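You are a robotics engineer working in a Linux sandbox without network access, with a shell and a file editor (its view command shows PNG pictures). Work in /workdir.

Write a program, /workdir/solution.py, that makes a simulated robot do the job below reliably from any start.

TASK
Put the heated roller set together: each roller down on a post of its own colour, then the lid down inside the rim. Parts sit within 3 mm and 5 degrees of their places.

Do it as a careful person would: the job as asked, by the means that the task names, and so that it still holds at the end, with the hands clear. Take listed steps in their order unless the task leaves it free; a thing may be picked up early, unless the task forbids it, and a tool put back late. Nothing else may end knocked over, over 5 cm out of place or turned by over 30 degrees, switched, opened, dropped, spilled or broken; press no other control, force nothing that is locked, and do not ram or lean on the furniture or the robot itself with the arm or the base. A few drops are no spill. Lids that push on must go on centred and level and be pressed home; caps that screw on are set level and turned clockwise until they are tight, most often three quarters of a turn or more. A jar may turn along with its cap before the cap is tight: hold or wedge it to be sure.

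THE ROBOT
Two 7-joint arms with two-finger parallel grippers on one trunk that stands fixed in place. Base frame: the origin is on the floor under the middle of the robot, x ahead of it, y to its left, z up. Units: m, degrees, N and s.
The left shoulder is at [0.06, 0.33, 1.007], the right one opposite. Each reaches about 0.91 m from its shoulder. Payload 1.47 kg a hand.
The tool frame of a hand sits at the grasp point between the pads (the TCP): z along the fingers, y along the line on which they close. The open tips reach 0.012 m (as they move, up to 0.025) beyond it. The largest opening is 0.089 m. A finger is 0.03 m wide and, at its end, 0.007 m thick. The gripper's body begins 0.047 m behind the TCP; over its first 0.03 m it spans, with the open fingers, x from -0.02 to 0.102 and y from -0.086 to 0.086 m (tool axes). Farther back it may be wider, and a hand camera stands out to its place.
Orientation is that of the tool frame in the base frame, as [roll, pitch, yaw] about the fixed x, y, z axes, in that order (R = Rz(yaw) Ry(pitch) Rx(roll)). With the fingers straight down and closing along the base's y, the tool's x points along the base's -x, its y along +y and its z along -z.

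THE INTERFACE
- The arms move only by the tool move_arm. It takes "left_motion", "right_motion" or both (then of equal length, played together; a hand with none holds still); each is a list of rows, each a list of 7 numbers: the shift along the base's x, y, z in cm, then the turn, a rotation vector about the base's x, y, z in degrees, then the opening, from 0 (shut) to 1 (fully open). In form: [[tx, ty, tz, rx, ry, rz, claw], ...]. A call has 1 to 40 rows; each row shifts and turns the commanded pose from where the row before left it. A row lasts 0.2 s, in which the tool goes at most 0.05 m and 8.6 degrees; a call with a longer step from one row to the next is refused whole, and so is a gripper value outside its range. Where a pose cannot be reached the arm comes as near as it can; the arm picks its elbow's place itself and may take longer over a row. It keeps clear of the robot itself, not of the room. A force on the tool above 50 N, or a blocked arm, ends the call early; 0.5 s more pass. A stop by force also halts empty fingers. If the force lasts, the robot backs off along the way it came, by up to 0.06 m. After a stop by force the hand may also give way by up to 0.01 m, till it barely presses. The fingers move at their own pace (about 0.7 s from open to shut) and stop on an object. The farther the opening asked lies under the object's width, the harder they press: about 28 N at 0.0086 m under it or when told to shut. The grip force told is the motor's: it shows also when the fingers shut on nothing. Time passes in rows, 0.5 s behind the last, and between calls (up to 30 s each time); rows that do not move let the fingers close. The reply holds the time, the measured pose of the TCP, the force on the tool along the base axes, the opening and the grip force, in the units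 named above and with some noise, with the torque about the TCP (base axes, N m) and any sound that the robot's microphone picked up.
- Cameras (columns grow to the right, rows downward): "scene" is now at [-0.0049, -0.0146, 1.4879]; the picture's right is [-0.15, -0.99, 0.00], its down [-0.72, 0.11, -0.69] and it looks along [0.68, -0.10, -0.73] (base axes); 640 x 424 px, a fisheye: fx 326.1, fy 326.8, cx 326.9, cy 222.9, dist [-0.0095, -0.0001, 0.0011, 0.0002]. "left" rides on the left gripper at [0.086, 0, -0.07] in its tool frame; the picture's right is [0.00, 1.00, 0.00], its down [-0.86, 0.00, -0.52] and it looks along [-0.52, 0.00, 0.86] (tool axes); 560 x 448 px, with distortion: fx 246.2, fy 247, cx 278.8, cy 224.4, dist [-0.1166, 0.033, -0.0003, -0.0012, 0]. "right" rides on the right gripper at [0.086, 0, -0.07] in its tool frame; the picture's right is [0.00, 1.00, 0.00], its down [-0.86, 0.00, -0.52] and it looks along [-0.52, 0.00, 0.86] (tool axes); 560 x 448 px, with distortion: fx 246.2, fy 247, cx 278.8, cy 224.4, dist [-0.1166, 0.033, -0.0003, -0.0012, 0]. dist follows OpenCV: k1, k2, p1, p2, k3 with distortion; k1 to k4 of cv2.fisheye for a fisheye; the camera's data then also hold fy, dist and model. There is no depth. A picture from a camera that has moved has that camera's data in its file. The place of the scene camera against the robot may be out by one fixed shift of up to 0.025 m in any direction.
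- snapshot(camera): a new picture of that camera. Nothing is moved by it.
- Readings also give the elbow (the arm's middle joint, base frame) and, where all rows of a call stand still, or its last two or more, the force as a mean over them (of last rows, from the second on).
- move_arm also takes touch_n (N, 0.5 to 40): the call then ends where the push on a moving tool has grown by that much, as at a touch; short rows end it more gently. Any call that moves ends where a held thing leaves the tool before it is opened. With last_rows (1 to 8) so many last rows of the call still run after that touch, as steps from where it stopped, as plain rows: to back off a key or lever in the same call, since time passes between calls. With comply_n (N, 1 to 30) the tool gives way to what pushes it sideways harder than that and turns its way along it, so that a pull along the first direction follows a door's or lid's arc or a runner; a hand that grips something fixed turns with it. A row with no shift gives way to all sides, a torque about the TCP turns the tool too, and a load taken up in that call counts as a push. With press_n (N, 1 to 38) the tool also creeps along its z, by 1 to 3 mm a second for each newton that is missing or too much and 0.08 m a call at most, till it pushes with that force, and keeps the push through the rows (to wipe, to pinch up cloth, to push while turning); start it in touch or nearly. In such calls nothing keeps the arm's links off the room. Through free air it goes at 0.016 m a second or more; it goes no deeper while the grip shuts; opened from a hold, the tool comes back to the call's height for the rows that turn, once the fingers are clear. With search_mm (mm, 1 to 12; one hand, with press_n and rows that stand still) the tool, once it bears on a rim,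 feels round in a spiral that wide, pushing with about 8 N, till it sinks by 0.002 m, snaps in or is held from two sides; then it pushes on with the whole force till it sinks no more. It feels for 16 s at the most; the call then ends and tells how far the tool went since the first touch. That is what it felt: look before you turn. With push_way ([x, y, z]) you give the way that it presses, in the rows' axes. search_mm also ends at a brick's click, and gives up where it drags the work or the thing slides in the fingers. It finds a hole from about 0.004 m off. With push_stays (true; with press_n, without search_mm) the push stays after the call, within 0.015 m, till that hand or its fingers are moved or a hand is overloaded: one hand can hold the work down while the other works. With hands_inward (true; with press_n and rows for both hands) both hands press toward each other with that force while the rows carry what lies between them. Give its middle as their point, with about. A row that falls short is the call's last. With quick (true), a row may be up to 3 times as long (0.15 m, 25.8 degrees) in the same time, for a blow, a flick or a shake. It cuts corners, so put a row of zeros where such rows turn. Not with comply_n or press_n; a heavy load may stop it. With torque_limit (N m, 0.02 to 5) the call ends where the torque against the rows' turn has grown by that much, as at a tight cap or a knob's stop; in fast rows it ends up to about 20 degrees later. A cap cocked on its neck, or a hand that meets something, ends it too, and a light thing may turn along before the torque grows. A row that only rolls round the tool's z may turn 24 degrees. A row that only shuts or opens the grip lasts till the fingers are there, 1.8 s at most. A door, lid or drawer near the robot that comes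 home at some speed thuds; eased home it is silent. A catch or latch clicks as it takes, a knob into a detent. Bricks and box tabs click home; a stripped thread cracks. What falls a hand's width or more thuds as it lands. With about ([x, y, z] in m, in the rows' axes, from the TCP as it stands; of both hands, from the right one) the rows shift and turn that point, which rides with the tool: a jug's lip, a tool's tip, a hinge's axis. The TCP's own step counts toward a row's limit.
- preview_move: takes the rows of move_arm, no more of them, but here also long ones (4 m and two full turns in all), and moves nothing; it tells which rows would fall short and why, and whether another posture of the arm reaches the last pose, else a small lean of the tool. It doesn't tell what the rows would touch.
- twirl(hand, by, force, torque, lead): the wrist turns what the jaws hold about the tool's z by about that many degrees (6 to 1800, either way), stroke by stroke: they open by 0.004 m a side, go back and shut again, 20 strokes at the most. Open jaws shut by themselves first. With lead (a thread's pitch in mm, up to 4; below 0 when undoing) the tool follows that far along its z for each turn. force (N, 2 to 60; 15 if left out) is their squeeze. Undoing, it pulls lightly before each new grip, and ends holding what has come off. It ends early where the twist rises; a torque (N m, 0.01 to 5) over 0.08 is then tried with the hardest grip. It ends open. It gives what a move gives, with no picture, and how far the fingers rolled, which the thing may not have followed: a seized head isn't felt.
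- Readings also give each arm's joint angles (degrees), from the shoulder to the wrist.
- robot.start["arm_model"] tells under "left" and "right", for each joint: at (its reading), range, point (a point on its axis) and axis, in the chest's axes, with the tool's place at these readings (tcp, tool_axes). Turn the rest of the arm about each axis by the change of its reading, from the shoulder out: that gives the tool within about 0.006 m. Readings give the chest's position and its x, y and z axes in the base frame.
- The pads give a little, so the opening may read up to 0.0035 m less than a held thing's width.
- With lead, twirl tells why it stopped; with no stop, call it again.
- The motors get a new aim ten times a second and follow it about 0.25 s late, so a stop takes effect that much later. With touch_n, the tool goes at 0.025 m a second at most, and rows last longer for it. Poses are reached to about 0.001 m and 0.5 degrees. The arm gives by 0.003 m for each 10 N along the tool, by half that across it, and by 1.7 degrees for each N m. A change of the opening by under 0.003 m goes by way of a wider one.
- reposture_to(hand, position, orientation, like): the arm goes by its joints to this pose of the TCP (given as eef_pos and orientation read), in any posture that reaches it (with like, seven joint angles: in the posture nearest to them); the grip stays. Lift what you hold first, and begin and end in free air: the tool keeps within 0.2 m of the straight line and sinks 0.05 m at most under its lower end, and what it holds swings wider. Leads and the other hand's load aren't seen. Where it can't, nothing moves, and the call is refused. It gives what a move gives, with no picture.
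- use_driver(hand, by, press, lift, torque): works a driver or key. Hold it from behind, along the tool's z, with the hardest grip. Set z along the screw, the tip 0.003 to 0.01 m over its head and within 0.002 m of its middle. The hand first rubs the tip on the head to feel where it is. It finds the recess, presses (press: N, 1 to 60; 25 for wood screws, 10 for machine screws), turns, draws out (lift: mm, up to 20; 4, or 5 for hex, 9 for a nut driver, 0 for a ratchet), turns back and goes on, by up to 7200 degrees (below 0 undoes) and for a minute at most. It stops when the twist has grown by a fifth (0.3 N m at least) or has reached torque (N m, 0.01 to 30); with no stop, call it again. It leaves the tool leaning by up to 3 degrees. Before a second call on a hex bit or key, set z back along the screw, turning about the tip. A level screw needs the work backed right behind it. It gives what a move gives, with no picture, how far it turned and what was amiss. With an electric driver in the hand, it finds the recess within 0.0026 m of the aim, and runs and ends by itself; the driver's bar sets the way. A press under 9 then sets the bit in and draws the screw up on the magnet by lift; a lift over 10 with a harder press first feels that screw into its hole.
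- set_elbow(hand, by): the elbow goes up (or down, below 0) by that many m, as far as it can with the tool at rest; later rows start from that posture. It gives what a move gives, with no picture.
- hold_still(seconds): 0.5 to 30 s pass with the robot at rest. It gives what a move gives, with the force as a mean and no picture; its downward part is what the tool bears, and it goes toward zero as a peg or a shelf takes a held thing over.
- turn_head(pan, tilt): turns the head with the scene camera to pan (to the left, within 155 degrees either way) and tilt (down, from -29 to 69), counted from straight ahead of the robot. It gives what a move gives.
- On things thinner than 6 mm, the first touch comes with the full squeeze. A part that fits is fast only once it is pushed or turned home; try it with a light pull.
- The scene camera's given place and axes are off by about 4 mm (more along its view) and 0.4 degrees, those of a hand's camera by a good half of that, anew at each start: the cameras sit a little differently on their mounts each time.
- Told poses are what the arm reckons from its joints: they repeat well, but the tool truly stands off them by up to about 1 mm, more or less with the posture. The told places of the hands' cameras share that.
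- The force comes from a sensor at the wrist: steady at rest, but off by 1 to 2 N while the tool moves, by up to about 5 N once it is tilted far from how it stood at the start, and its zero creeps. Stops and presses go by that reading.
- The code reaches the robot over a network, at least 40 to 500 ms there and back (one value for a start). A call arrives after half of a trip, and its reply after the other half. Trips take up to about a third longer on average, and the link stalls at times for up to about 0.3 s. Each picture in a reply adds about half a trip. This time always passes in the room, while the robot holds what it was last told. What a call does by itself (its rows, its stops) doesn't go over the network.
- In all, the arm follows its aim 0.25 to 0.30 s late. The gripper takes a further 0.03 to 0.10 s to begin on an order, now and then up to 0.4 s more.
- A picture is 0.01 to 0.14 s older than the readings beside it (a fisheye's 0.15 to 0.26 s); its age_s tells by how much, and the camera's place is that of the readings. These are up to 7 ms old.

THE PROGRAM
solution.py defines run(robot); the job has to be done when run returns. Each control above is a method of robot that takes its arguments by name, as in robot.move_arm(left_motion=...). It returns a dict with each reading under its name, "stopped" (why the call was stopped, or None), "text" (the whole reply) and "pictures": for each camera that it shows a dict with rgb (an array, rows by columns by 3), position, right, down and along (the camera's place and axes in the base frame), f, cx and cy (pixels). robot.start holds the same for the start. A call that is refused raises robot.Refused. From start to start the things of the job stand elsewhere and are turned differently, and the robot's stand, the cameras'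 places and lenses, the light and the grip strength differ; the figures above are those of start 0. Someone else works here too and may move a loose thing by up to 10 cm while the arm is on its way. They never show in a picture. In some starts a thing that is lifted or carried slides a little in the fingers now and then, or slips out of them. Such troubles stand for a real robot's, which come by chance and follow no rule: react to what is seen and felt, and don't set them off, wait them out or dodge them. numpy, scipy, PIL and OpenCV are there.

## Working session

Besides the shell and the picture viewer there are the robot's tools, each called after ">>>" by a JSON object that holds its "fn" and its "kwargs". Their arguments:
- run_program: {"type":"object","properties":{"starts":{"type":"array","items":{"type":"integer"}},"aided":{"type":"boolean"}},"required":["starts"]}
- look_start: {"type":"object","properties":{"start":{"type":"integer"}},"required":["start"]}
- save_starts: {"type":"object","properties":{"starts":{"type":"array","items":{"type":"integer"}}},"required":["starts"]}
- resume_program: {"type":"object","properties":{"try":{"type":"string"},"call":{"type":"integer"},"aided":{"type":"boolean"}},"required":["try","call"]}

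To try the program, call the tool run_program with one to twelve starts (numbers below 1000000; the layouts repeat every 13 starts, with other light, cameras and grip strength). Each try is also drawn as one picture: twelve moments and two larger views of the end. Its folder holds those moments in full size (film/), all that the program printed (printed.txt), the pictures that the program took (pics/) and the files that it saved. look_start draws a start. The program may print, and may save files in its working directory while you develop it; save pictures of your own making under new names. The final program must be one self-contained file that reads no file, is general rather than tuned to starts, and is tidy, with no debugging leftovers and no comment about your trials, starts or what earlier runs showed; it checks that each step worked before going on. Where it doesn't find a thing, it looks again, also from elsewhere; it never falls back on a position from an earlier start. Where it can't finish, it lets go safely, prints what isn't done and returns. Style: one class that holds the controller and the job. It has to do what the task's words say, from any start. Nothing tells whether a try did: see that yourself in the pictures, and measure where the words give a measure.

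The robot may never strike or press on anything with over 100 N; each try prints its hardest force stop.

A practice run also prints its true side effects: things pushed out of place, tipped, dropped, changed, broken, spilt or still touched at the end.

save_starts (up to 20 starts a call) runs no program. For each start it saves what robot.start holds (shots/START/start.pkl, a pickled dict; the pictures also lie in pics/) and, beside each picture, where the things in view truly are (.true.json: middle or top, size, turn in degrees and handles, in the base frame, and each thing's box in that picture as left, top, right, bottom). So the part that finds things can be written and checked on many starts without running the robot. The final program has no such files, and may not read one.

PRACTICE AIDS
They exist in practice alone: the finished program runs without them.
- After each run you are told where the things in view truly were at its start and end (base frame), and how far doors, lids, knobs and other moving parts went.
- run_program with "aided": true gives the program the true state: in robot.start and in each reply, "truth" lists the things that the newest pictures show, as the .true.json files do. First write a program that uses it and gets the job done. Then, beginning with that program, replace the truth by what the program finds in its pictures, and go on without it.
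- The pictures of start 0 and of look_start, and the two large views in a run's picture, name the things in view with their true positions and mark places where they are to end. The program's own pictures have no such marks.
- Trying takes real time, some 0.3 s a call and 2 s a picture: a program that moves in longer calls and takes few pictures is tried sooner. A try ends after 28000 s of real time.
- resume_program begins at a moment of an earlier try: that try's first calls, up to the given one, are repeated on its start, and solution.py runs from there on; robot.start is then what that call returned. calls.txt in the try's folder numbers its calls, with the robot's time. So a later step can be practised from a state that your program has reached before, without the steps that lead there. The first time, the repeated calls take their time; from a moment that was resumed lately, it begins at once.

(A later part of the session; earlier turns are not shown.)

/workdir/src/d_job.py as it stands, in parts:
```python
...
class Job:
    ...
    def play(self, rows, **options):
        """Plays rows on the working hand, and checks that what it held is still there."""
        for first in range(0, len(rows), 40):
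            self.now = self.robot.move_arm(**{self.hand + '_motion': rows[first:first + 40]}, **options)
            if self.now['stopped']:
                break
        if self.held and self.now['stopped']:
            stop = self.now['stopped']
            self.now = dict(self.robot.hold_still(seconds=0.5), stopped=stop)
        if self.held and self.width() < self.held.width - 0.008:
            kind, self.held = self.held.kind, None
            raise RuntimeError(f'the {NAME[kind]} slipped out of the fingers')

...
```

View /workdir/runs/008_start2/film.png

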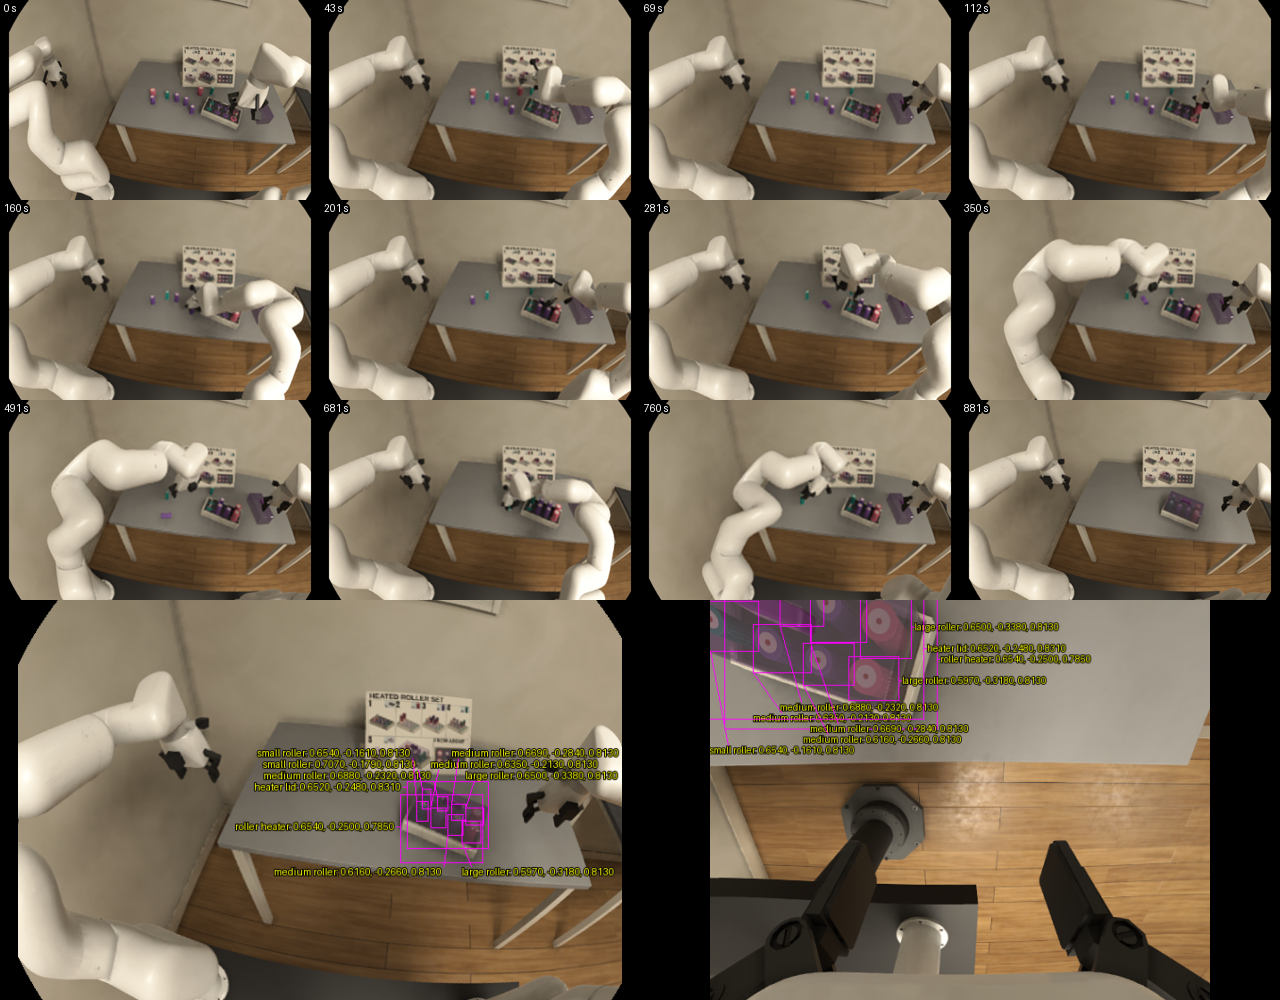

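```bash
cd /workdir && cat > lg.py <<'EOF'
import sys,re
# compact log: lg.py dir [from to]
L=open(sys.argv[1]+'/log.txt').read().split('\n')
a,b=(int(sys.argv[2]),int(sys.argv[3])) if len(sys.argv)>3 else (0,10**6)
n=0
for l in L:
    m=re.match(r'\s+#(\d+)',l)
    if m: n=int(m.group(1))
    if a<=n<=b:
        l=re.sub(r' J=\[.*?\]','',l) if '-j' not in sys.argv else l
        l=re.sub(r'\s+',' ',l).replace('move_arm ','').replace('[ ','[').replace(' ]',']').replace('the force on the tool changed by as much as was asked','TOUCH')
        print(l[:210])
EOF
grep -n -B4 -A0 "RAISED" runs/008_start2/log.txt | sed -e 's/ J=\[[^]]*\]//' -e 's/  */ /g' | cut -c1-200; grep "^plan" runs/008_start2/log.txt | sed 's/  */ /g' | cut -c1-220
```

```text
200- find_held_roller medium n=1 count=48 share=0.94 [0.6757 0.2039 0.8578] ax[-0.005 -0.002 1. ] yaw-0.0
201-measure_load [0.1s] True clear=True held=[-0.0319 0.0007 0.0456] ax[ 0.57 0.001 -0.822] yaw46.5 cap=[277.0864 320.9996]
202- #117 t=215.2 move_arm right rows=18 -> [ 0.6708 -0.1376 0.9131] [ 1.5 34.8 0.2] w=0.0000 F=[0.5, -0.4, 0.7] stopped in row 14 (right hand): the held thing left the tool; the commanded pose is now
203- #118 t=216.3 hold_still right rows=0 -> [ 0.6721 -0.1386 0.9131] [ 1.5 34.8 0.3] w=0.0000 F=[-0.7, -0.8, 0.1] 
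204:deliver RAISED RuntimeError('the medium roller slipped out of the fingers')
--
241-feel [0.0s] short=-1.9mm
242- #144 t=266.3 move_arm right rows=3 -> [ 0.6315 -0.0599 0.7671] [ 36.9 -10. -0.1] w=0.0308 F=[-0.4, -0.1, 0.0] 
243- #145 t=268.6 move_arm right rows=6 -> [ 0.6312 -0.06 0.9134] [ 36.9 -10. -0.1] w=0.0000 F=[-0.3, -0.1, -0.1] stopped in row 6 (right hand): the held thing left the tool; the commanded pose is now
244- #146 t=269.7 hold_still right rows=0 -> [ 0.6313 -0.06 0.9133] [ 36.9 -10. -0.1] w=0.0000 F=[-0.3, -0.1, -0.1] 
245:pick RAISED RuntimeError('the medium roller slipped out of the fingers')
--
283-feel [0.0s] short=-0.2mm
284- #173 t=321.1 move_arm right rows=3 -> [ 0.6995 -0.0081 0.7703] [44.6 15. -0.2] w=0.0308 F=[-0.1, -0.3, 0.0] 
285- #174 t=323.4 move_arm right rows=6 -> [ 0.6995 -0.008 0.9138] [44.6 15. -0.3] w=0.0000 F=[-0.4, 0.0, -0.1] stopped in row 6 (right hand): the held thing left the tool; the commanded pose is now t
286- #175 t=324.5 hold_still right rows=0 -> [ 0.6995 -0.008 0.9138] [44.6 15. -0.3] w=0.0000 F=[-0.1, -0.5, 0.0] 
287:pick RAISED RuntimeError('the medium roller slipped out of the fingers')
--
325-feel [0.0s] short=-0.8mm
326- #202 t=375.1 move_arm right rows=3 -> [0.7341 0.0056 0.7704] [31.9 20.1 -0. ] w=0.0301 F=[-0.6, -0.4, 0.3] 
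327- #203 t=377.1 move_arm right rows=6 -> [0.7341 0.0051 0.9126] [31.9 20.2 -0. ] w=0.0000 F=[-0.5, 0.0, 0.3] stopped in row 6 (right hand): the held thing left the tool; the commanded pose is now th
328- #204 t=378.2 hold_still right rows=0 -> [0.7341 0.0051 0.9124] [31.9 20.2 -0. ] w=0.0000 F=[-0.6, -0.2, -0.1] 
329:pick RAISED RuntimeError('the medium roller slipped out of the fingers')
--
393- #243 snap 73 left
394- find_part medium n=1 count=48 share=0.73 [0.5847 0.0687 0.8979] ax[-0.25 0.968 -0.014] yaw-58.4
395-measure_load [0.0s] True clear=True held=[0.0256 0.0004 0.0632] ax[-0.585 -0.003 -0.811] yaw-179.6 cap=None
396- #244 t=463.8 move_arm left rows=21 -> [0.5809 0.1347 0.9239] [-12.5 0.8 -0. ] w=0.0301 F=[0.2, 0.4, -0.2] 
397:deliver RAISED RuntimeError('the arm fell short')
--
525- find_held_roller small n=1 count=44 share=0.94 [0.7354 0.118 0.8585] ax[0.001 0.001 1. ] yaw0.0
526-measure_load [0.1s] True clear=True held=[-0.0228 0.0001 0.0498] ax[ 0.422 -0.001 -0.907] yaw-18.9 cap=[277.8925 319.2934]
527- #321 t=620.3 move_arm left rows=11 -> [ 0.6664 -0.1134 0.9128] [-34.5 24.8 -0.1] w=0.0000 F=[-1.0, -1.2, 0.9] stopped in row 10 (left hand): the held thing left the tool; the commanded pose is no
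528- #322 t=621.4 hold_still left rows=0 -> [ 0.6685 -0.1094 0.913 ] [-34.2 24.8 0.1] w=0.0000 F=[-0.5, 1.6, 1.0] 
529:deliver RAISED RuntimeError('the small roller slipped out of the fingers')
--
587- #358 snap 106 left
588- find_part small n=1 count=80 share=1.00 [ 0.7041 -0.0066 0.7527] ax[-0.864 -0.503 0. ] yaw127.2
589- #359 t=699.9 move_arm left rows=23 touch -> [ 0.6543 -0.0352 0.7918] [-150.1 -30.1 0. ] w=0.0486 F=[0.4, 0.3, 2.9] stopped in row 21 (left hand): the force on the tool changed by as much as was a
590-feel [0.0s] short=20.3mm
591:pick RAISED RuntimeError('the fingers met something on their way down')
--
688-feel [0.0s] short=-0.0mm
689- #418 t=813.9 move_arm right rows=3 -> [ 0.7329 -0.5499 0.8507] [11.1 20.1 -0.1] w=0.0178 F=[-0.1, -1.0, 0.1] 
690- #419 t=816.0 move_arm right rows=5 -> [ 0.7325 -0.5505 0.9687] [11. 19.9 0.1] w=0.0000 F=[-0.5, -0.6, 0.5] stopped in row 5 (right hand): the held thing left the tool; the commanded pose is now t
691- #420 t=817.1 hold_still right rows=0 -> [ 0.7325 -0.5505 0.9686] [11. 19.9 0.1] w=0.0000 F=[-0.4, -0.8, 0.3] 
692:pick RAISED RuntimeError('the lid slipped out of the fingers')
plan [0.8s] large [ 0.8199 -0.1032 0.7408] ax[0. 0. 1.] yaw0.0 right cost=0.1 grasp=[ 0.8199 -0.1032 0.7968] [16.6 30. -0. ] open=0.062 post=0 place=[ 0.6501 -0.3376 0.8392] [-7.5 30. 0. ]
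plan [0.5s] large [0.7387 0.216 0.7408] ax[0. 0. 1.] yaw0.0 left cost=6.9 grasp=[0.7387 0.216 0.7968] [-9.5 15. -0. ] open=0.062 post=None place=[0.602 0.101 0.7968] [-22.5 15. 0. ]
plan [0.6s] large [0.6031 0.1012 0.7408] ax[-0. -0. 1.] yaw-12.7 right cost=0.6 grasp=[0.6031 0.1012 0.7968] [38.4 25. -0. ] open=0.062 post=1 place=[ 0.5971 -0.3184 0.8387] [-15. 25. 0.]
plan [0.0s] None
plan [4.4s] medium [ 0.7006 -0.0105 0.7408] ax[0. 0. 1.] yaw0.0 right cost=0.5 grasp=[ 0.7006 -0.0105 0.7968] [26.5 25. 0. ] open=0.055 post=4 place=[ 0.6877 -0.232 0.8383] [ 7.5 25. 0. ]
plan [0.0s] None
plan [2.8s] medium [ 0.6365 -0.052 0.7408] ax[0. 0. 1.] yaw0.0 right cost=0.5 grasp=[ 0.6365 -0.052 0.7968] [25.7 25. -0. ] open=0.055 post=5 place=[ 0.6355 -0.2133 0.8388] [ 7.5 25. 0. ]
plan [0.0s] None
plan [1.3s] medium [0.7237 0.0531 0.7408] ax[0. 0. 1.] yaw0.0 right cost=0.9 grasp=[0.7237 0.0531 0.7968] [30. 25. -0.] open=0.055 post=3 place=[ 0.6162 -0.266 0.8386] [45. 25. -0.]
plan [0.0s] None
plan [0.5s] medium [0.675 0.2045 0.7408] ax[0. 0. 1.] yaw0.0 right cost=2.5 grasp=[0.675 0.2045 0.7968] [41. 35. 0.] open=0.055 post=2 place=[ 0.669 -0.284 0.8386] [67.5 35. -0. ]
plan [0.0s] None
plan [0.6s] medium [ 0.6658 -0.0336 0.7556] ax[-0.797 -0.604 0. ] yaw-145.1 right cost=19.0 grasp=[ 0.6303 -0.0605 0.7696] [ 37.2 -10. 0. ] open=0.055 post=None place=[ 0.5908 -0.0305 0.7704] [ 30. -10. 0.]
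plan [0.0s] None
plan [0.5s] medium [ 0.6686 -0.0392 0.7556] ax[0.714 0.7 0. ] yaw31.0 right cost=25.4 grasp=[ 0.6993 -0.0091 0.7705] [44.4 15. -0. ] open=0.055 post=None place=[ 0.5914 -0.0196 0.7711] [157.5 15. 0. ]
plan [0.0s] None
plan [0.5s] medium [ 0.6989 -0.0169 0.7559] ax[0.842 0.54 0. ] yaw39.5 right cost=25.4 grasp=[0.7338 0.0055 0.7711] [32.7 20. 0. ] open=0.055 post=None place=[ 0.5757 -0.0089 0.7715] [-97.5 20. 0. ]
plan [0.0s] None
plan [0.3s] medium [ 0.7188 -0.0384 0.7557] ax[ 0.986 0.168 -0. ] yaw-173.3 left cost=25.5 grasp=[ 0.7541 -0.0324 0.7716] [ 9.7 35. 0. ] open=0.055 post=None place=[0.5759 0.1052 0.7723] [105. 35. 0.]
plan [0.0s] None
plan [0.8s] medium [0.5854 0.0701 0.7563] ax[-0.259 0.966 -0. ] yaw15.0 left cost=12.6 grasp=[0.5684 0.1336 0.7694] [-75. 55. 0.] open=0.055 post=None place=[0.5884 0.1326 0.8065] [ 30. -35. -0.]
plan [0.0s] None
plan [0.7s] medium [0.5845 0.0692 0.7553] ax[-0.247 0.969 -0. ] yaw-81.4 left cost=8.1 grasp=[0.5679 0.1343 0.7694] [-75.7 55. 0. ] open=0.055 post=None place=[0.5893 0.1331 0.808 ] [ 30. -35. -0.]
plan [0.0s] None
plan [0.7s] medium [0.5778 0.1271 0.7408] ax[ 0. -0. 1.] yaw104.9 right cost=2.5 grasp=[0.5778 0.1271 0.7968] [41.4 25. 0. ] open=0.055 post=2 place=[ 0.6692 -0.2848 0.839 ] [67.5 25. -0. ]
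plan [0.0s] None
plan [0.0s] None
plan [1.0s] small [ 0.8394 -0.1889 0.7408] ax[0. 0. 1.] yaw0.0 right cost=1.6 grasp=[ 0.8394 -0.1889 0.7968] [10.3 30. -0. ] open=0.049 post=6 place=[ 0.7063 -0.1794 0.8385] [-7.5 30. -0. ]
plan [0.0s] None
plan [0.0s] None
plan [0.6s] small [0.7364 0.1185 0.7408] ax[0. 0. 1.] yaw0.0 left cost=1.9 grasp=[0.7364 0.1185 0.7968] [-17.3 25. 0. ] open=0.049 post=7 place=[ 0.6544 -0.1607 0.839 ] [-37.5 25. -0. ]
plan [0.0s] None
plan [0.0s] None
plan [0.2s] small [ 0.7172 -0.0077 0.7526] ax[-0.436 -0.9 -0. ] yaw107.8 right cost=18.6 grasp=[ 0.6953 -0.0528 0.7701] [64.1 10. 0. ] open=0.049 post=None place=[ 0.661 -0.0333 0.7708] [30. 10. 0.]
plan [0.0s] None
plan [0.0s] None
plan [0.5s] small [ 0.7036 -0.008 0.7533] ax[-0.866 -0.5 -0. ] yaw120.0 left cost=15.4 grasp=[ 0.6535 -0.0369 0.7721] [-150. -30. 0.] open=0.049 post=None place=[ 0.6608 -0.0146 0.7986] [-30. 60. 0.]
plan [0.0s] None
plan [0.0s] None
plan [0.6s] small [ 0.6458 -0.0123 0.7522] ax[-0.846 0.534 -0. ] yaw-32.5 left cost=7.5 grasp=[0.5851 0.026 0.7697] [-32.3 55. 0. ] open=0.049 post=None place=[0.5921 0.1347 0.8127] [ 30. -35. -0.]
plan [0.0s] None
plan [0.0s] None
plan [0.6s] small [0.5774 0.1257 0.7408] ax[-0. 0. 1.] yaw104.8 left cost=1.4 grasp=[0.5774 0.1257 0.7968] [-21.5 25. 0. ] open=0.049 post=7 place=[ 0.6544 -0.1605 0.8389] [-37.5 25. -0. ]
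plan [0.0s] lid [ 0.7329 -0.5508 0.7407] ax[ 0. -0. 1.] yaw10.7 right cost=1.8 grasp=[ 0.7329 -0.5508 0.8502] [10.7 20. 0. ] open=0.046 post=None place=[ 0.652 -0.2489 0.8917] [70.1 19.9 0.1]
plan [0.0s] lid [ 0.7288 -0.5593 0.7414] ax[ 0. -0. 1.] yaw5.9 right cost=1.8 grasp=[ 0.7288 -0.5593 0.8509] [ 5.9 20. 0. ] open=0.046 post=None place=[ 0.6524 -0.2493 0.8926] [70.1 19.9 0.2]
```

```bash
cd /workdir && python lg.py runs/008_start2 234 250 -j; echo; python lg.py runs/008_start2 266 282 -j | grep -v "^ \(small\|medium\)"; echo; python lg.py runs/008_start2 355 362 -j; ls runs/008_start2/pics | sed -n '1,8p'; ls runs/008_start2/pics | wc -l
```

```text
 #234 t=439.8 hold_still left rows=0 -> [0.5758 0.1048 0.7827] [104.8 35.4 0.] w=0.0301 F=[1.8, -0.8, 0.8] J=[40, 53, -11, 71, -15, 83, 142] 
feel [0.0s] short=15.0mm
 #235 t=441.2 left rows=3 -> [0.5758 0.1047 0.7828] [104.8 35.4 0.] w=0.0511 F=[2.0, -0.9, 0.5] J=[40, 53, -11, 71, -15, 83, 142] 
 #236 t=443.1 left rows=6 -> [0.5752 0.1048 0.9127] [104.8 35.3 -0.] w=0.0511 F=[2.1, -0.4, 0.7] J=[41, 45, -12, 64, -16, 98, 136] 
set_on_table [0.1s] None
deliver [0.2s] None
plan [0.0s] None
 #237 preview 'every row is in reach'
plan [0.8s] medium [0.5854 0.0701 0.7563] ax[-0.259 0.966 -0.] yaw15.0 left cost=12.6 grasp=[0.5684 0.1336 0.7694] [-75. 55. 0.] open=0.055 post=None place=[0.5884 0.1326 0.8065] [30. -35. -0.]
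 #238 t=451.3 left rows=27 -> [0.5681 0.1354 0.8826] [-74.8 55.1 -0.2] w=0.0553 F=[-1.5, 2.2, 1.3] J=[9, 41, -18, 102, -98, -66, 45] 
 #239 snap 72 left
 find_part medium n=1 count=61 share=0.76 [0.5848 0.0701 0.7561] ax[-0.25 0.968 0.] yaw15.2
 #240 t=456.9 left rows=24 touch -> [0.5682 0.1337 0.7697] [-75.2 55.1 -0.2] w=0.0553 F=[-1.6, 2.3, 1.4] J=[5, 56, -13, 100, -91, -63, 31] 
feel [0.0s] short=0.5mm
 #241 t=458.5 left rows=3 -> [0.5682 0.1337 0.7698] [-75.2 55.1 -0.2] w=0.0301 F=[-1.6, 2.4, 1.4] J=[5, 56, -13, 100, -91, -63, 31] 
 #242 t=460.4 left rows=6 -> [0.5683 0.1331 0.9132] [-75.2 55. -0.2] w=0.0301 F=[-1.5, 2.5, 0.9] J=[9, 38, -17, 100, -102, -66, 50] 
pick [0.1s] True part=[0.5848 0.0701 0.7561] ax[-0.25 0.968 0.] yaw15.2 held=[0.0264 -0.0001 0.0618] ax[-0.572 -0.003 -0.82] yaw-179.6
 #243 snap 73 left
 find_part medium n=1 count=48 share=0.73 [0.5847 0.0687 0.8979] ax[-0.25 0.968 -0.014] yaw-58.4
measure_load [0.0s] True clear=True held=[0.0256 0.0004 0.0632] ax[-0.585 -0.003 -0.811] yaw-179.6 cap=None
 #244 t=463.8 left rows=21 -> [0.5809 0.1347 0.9239] [-12.5 0.8 -0.] w=0.0301 F=[0.2, 0.4, -0.2] J=[29, 67, -52, 27, -133, -94, 176] 
deliver RAISED RuntimeError('the arm fell short')
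 #245 t=467.4 left rows=15 -> [0.5674 0.1334 0.9129] [-75.3 55.1 -0.1] w=0.0301 F=[-1.7, 2.6, 1.1] J=[5, 37, -13, 100, -104, -64, 50] 
 #246 t=474.4 left rows=30 touch -> [0.5684 0.1334 0.7699] [-75.7 55.3 0.2] w=0.0301 F=[-1.7, 2.0, 1.5] J=[1, 55, -8, 100, -94, -60, 30] stopped in row 30 (left hand): TOUCH; the commanded pose now lies on the 
 #247 t=475.5 hold_still left rows=0 -> [0.5679 0.1339 0.7696] [-74.8 55.3 -0.7] w=0.0301 F=[-1.5, 2.2, 0.9] J=[1, 55, -8, 99, -94, -60, 31] 
feel [0.0s] short=3.8mm
 #248 t=476.9 left rows=3 -> [0.5679 0.1336 0.7696] [-74.9 55.2 -0.6] w=0.0423 F=[-1.6, 2.1, 1.2] J=[1, 55, -8, 99, -94, -60, 31] 
 #249 t=478.9 left rows=6 -> [0.5675 0.1342 0.9126] [-74.9 55.2 -0.6] w=0.0423 F=[-1.7, 2.5, 1.3] J=[5, 38, -12, 100, -104, -64, 50] 
 #250 t=482.1 reposture_to left rows=0 -> [0.4796 0.4201 1.0271] [-0.2 10.2 0.] w=0.0423 F=[0.0, 0.6, 0.7] J=[19, -20, -28, 127, -9, 60, -5] 

 #266 t=510.0 right rows=9 -> [0.6998 -0.1198 0.9604] [20.4 44.9 -0.4] w=0.0889 F=[-0.2, -0.4, 0.3] J=[8, 20, 10, 115, -10, 1, 5] 
 #267 snap 81 right
 find_heater n=8 count=1110 share=0.99 [0.6523 -0.2491 0.741] ax[0.002 0.001 1.] yaw70.2
 find_part lid n=8 count=136 share=0.91 [0.7328 -0.5507 0.7413] ax[-0. -0. 1.] yaw10.7
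 find_part medium n=8 count=208 share=0.89 [0.5845 0.0692 0.7553] ax[-0.247 0.969 -0.] yaw-81.4
 find_part medium n=8 count=152 share=0.38 [0.5808 0.082 0.7402] ax[-0. -0. 1.] yaw0.0
take_stock [6.9s] True table=0.7408079935306922 seated=[0, 1, 3, 4, 5] heater=[0.6523 -0.2491 0.741] ax[0.002 0.001 1.] yaw70.2 lid=[0.7328 -0.5507 0.7413] ax[-0. -0. 1.] yaw10.7
plan [0.0s] None
 #268 t=520.4 right rows=11 -> [0.4799 -0.4196 1.0274] [-0.2 10. 0.] w=0.0889 F=[-0.5, -0.7, 0.0] J=[-11, -17, -2, 127, 2, 60, -14] 
 #269 preview 'every row is in reach'
plan [0.7s] medium [0.5845 0.0692 0.7553] ax[-0.247 0.969 -0.] yaw-81.4 left cost=8.1 grasp=[0.5679 0.1343 0.7694] [-75.7 55. 0.] open=0.055 post=None place=[0.5893 0.1331 0.808] [30. -35. -0.]
 #270 t=523.9 left rows=14 -> [0.5685 0.135 0.8829] [-75.6 54.7 -0.1] w=0.0549 F=[-1.4, 2.4, 1.3] J=[50, 23, -49, 124, 88, 66, -130] 
 #271 snap 82 left
 find_part medium n=1 count=58 share=0.72 [0.5844 0.0694 0.7551] ax[-0.247 0.969 -0.] yaw-90.8
 #272 t=529.5 left rows=24 touch -> [0.5682 0.1343 0.7703] [-75.5 55.2 -0.2] w=0.0549 F=[-2.0, 2.4, 1.0] J=[42, 40, -40, 121, 102, 71, -143] 
feel [0.0s] short=1.1mm
 #273 t=531.2 left rows=3 -> [0.5682 0.1343 0.7705] [-75.5 55.2 -0.1] w=0.0301 F=[-1.8, 2.4, 1.2] J=[42, 40, -40, 121, 102, 71, -143] 
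 #274 t=533.1 left rows=6 -> [0.5679 0.1347 0.9125] [-75.5 55.1 -0.2] w=0.0301 F=[-1.7, 2.2, 0.8] J=[51, 18, -50, 124, 84, 64, -127] 
pick [0.1s] True part=[0.5844 0.0694 0.7551] ax[-0.247 0.969 -0.] yaw-90.8 held=[0.0255 0.0004 0.0637] ax[-0.571 -0.002 -0.821] yaw-179.9
 #275 snap 83 left
 find_part medium n=1 count=52 share=0.79 [0.5837 0.0692 0.8966] ax[-0.243 0.97 -0.021] yaw-75.8
measure_load [0.0s] True clear=True held=[0.0255 0.0009 0.0644] ax[-0.589 -0.005 -0.808] yaw-179.9 cap=None
 #276 t=537.0 left rows=15 -> [0.5822 0.1095 0.9248] [-75.2 -36. 0.3] w=0.0301 F=[2.0, -1.2, 0.1] J=[62, 58, -57, 60, 14, 100, -62] 
 #277 snap 84 left
 find_part medium n=1 count=51 share=0.77 [0.5773 0.127 0.8574] ax[0.003 -0.004 1.] yaw104.5
measure_load [0.0s] True clear=True held=[0.0248 0.0006 0.0652] ax[-0.584 -0.006 -0.812] yaw-179.8 cap=None
 #278 t=538.2 left rows=2 -> [0.5823 0.1095 0.9245] [-74.6 -36. 0.3] w=0.0301 F=[2.0, -1.1, 0.3] J=[61, 58, -57, 60, 15, 100, -61] 
 #279 t=544.1 left rows=25 touch -> [0.5821 0.1102 0.8075] [-74.9 -35.5 0.7] w=0.0301 F=[1.7, -0.6, 1.3] J=[63, 64, -53, 70, 18, 86, -58] stopped in row 25 (left hand): TOUCH; the commanded pose now lies on the
 #280 t=545.2 hold_still left rows=0 -> [0.5822 0.11 0.8075] [-74.9 -35.5 0.7] w=0.0301 F=[1.7, -0.9, 0.9] J=[63, 64, -53, 70, 18, 86, -58] 
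feel [0.0s] short=5.3mm
 #281 t=546.8 left rows=3 -> [0.5822 0.1101 0.8075] [-74.9 -35.5 0.7] w=0.0511 F=[1.7, -0.8, 0.5] J=[63, 64, -53, 70, 18, 86, -58] 
 #282 t=548.4 left rows=5 -> [0.582 0.1102 0.9129] [-74.9 -35.5 0.7] w=0.0511 F=[1.9, -0.8, 0.9] J=[62, 57, -56, 63, 14, 97, -61] 
set_on_table [0.1s] None
deliver [0.2s] None
plan [0.0s] None

 #355 t=689.4 right rows=13 -> [0.479 -0.4201 1.0269] [0.1 10.1 0.1] w=0.0448 F=[-0.5, -0.1, -0.2] J=[-21, -17, 7, 127, 5, 60, -16] 
 #356 preview 'every row is in reach'
plan [0.5s] small [0.7036 -0.008 0.7533] ax[-0.866 -0.5 -0.] yaw120.0 left cost=15.4 grasp=[0.6535 -0.0369 0.7721] [-150. -30. 0.] open=0.049 post=None place=[0.6608 -0.0146 0.7986] [-30. 60. 0.]
 #357 t=694.9 left rows=23 -> [0.654 -0.036 0.8814] [-149.7 -29.7 0.] w=0.0486 F=[0.6, 0.6, 2.1] J=[37, 43, 4, 75, -37, 57, -92] 
 #358 snap 106 left
 find_part small n=1 count=80 share=1.00 [0.7041 -0.0066 0.7527] ax[-0.864 -0.503 0.] yaw127.2
 #359 t=699.9 left rows=23 touch -> [0.6543 -0.0352 0.7918] [-150.1 -30.1 0.] w=0.0486 F=[0.4, 0.3, 2.9] J=[39, 50, 0, 77, -39, 48, -86] stopped in row 21 (left hand): TOUCH; the commanded pose now lies on the 
feel [0.0s] short=20.3mm
pick RAISED RuntimeError('the fingers met something on their way down')
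 #360 t=701.7 left rows=6 -> [0.6539 -0.0358 0.913] [-150.1 -30.1 0.2] w=0.0486 F=[1.0, 0.5, 1.7] J=[38, 41, 3, 74, -35, 59, -94] 
 #361 t=704.2 reposture_to left rows=0 -> [0.4796 0.4192 1.0269] [0.2 10.1 -0.2] w=0.0486 F=[-0.5, 1.1, 0.9] J=[17, -19, -27, 127, -8, 60, -6] 
 #362 t=706.4 left rows=7 -> [0.6008 0.22 1.0403] [-0.5 24.8 0.4] w=0.0889 F=[0.3, 1.3, 1.7] J=[24, -3, -11, 117, -9, 42, 18] 
000_left.json
000_left.png
000_right.json
000_right.png
000_scene.json
000_scene.png
005_left.json
005_left.png
278
```

```bash
cd /workdir && ls runs/008_start2/pics | grep png | awk -F_ '$1>=355 && $1<=372' | tr '\n' ' '; sed -n 355,364p runs/008_start2/calls.txt; cat mont.py
```

```text
357_right.png 362_left.png 366_left.png 371_left.png 355 689.4 s move_arm
356 689.5 s preview_move
357 694.9 s move_arm
358 695.0 s snapshot
359 699.9 s move_arm
360 701.7 s move_arm
361 704.2 s reposture_to
362 706.4 s move_arm
363 706.5 s snapshot
364 709.4 s move_arm
import sys,cv2,numpy as np,pickle
def get(f):
    if f.endswith('.pkl'): return list(pickle.load(open(f,'rb'))['pictures'].values())[0]['rgb'][...,::-1]
    return cv2.imread(f)
cols=int(sys.argv[1]); sc=float(sys.argv[2]); I=[]
for f in sys.argv[3:]:
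    im=cv2.resize(np.ascontiguousarray(get(f)),(int(560*sc),int(448*sc)),interpolation=cv2.INTER_CUBIC if sc>1 else cv2.INTER_AREA)
    cv2.putText(im,f.split('/')[-1],(4,14),0,0.5,(0,255,255),1); I.append(im)
while len(I)%cols: I.append(I[0]*0)
cv2.imwrite('m.png',np.vstack([np.hstack(I[i:i+cols]) for i in range(0,len(I),cols)]))
```

```bash
cd /workdir && cat > rec.py <<'EOF'
import pickle,sys,cv2,numpy as np
def load(d):
    out=[]
    with open(d+'/rec.pkl','rb') as f:
        while True:
            try: out.append(pickle.load(f))
            except EOFError: return out
if __name__=='__main__':
    R=load(sys.argv[1]); cols=int(sys.argv[2]); sc=float(sys.argv[3]); I=[]
    for a in sys.argv[4:]:
        ns=range(int(a.split('-')[0]),int(a.split('-')[-1])+1)
        for n in ns:
            if R[n][0]!='snapshot': continue
            im=list(R[n][2]['pictures'].values())[0]['rgb'][...,::-1]
            im=cv2.resize(np.ascontiguousarray(im),(int(560*sc),int(448*sc)),interpolation=cv2.INTER_CUBIC if sc>1 else cv2.INTER_AREA)
            cv2.putText(im,f"#{n} {R[n][1]['camera']}",(4,14),0,0.5,(0,255,255),1); I.append(im)
    while len(I)%cols: I.append(I[0]*0)
    cv2.imwrite('m.png',np.vstack([np.hstack(I[i:i+cols]) for i in range(0,len(I),cols)]))
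EOF
python rec.py runs/008_start2 2 1 358 363-367 && du -sh runs/008_start2
```

```text
147M	runs/008_start2
```

View /workdir/m.png

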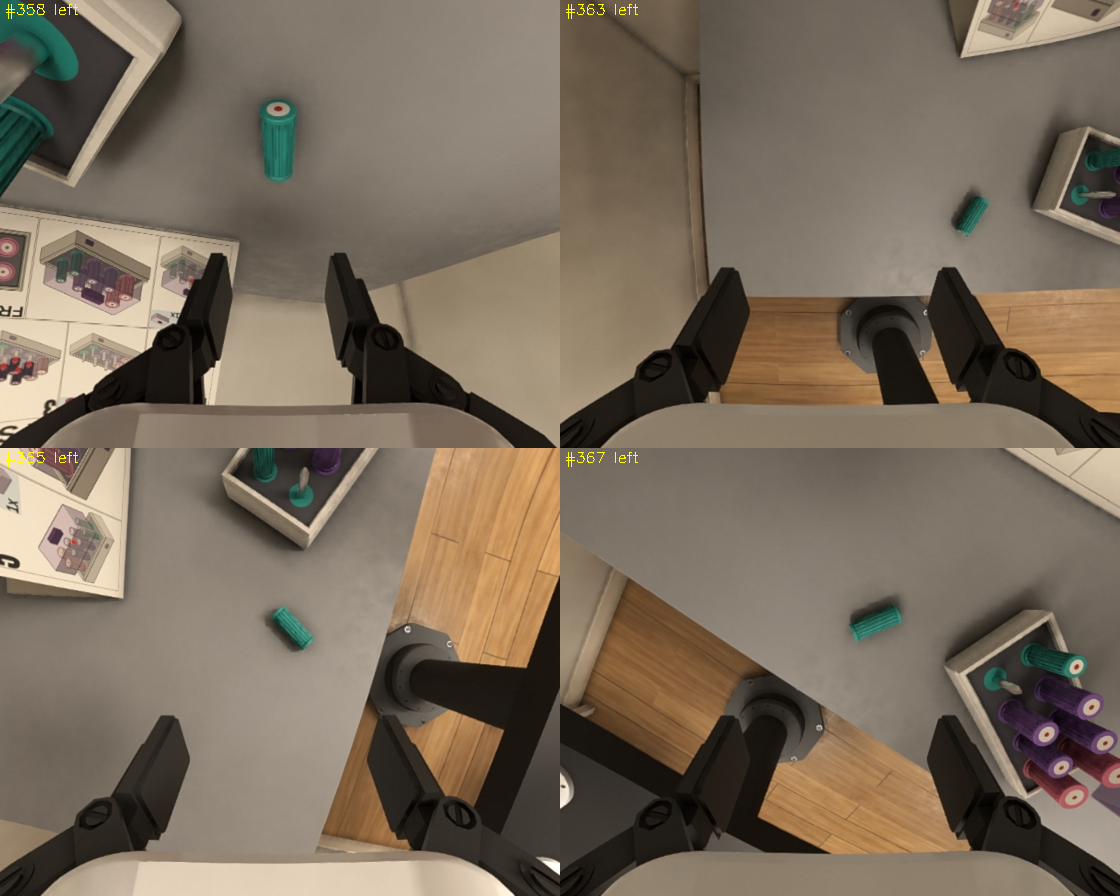

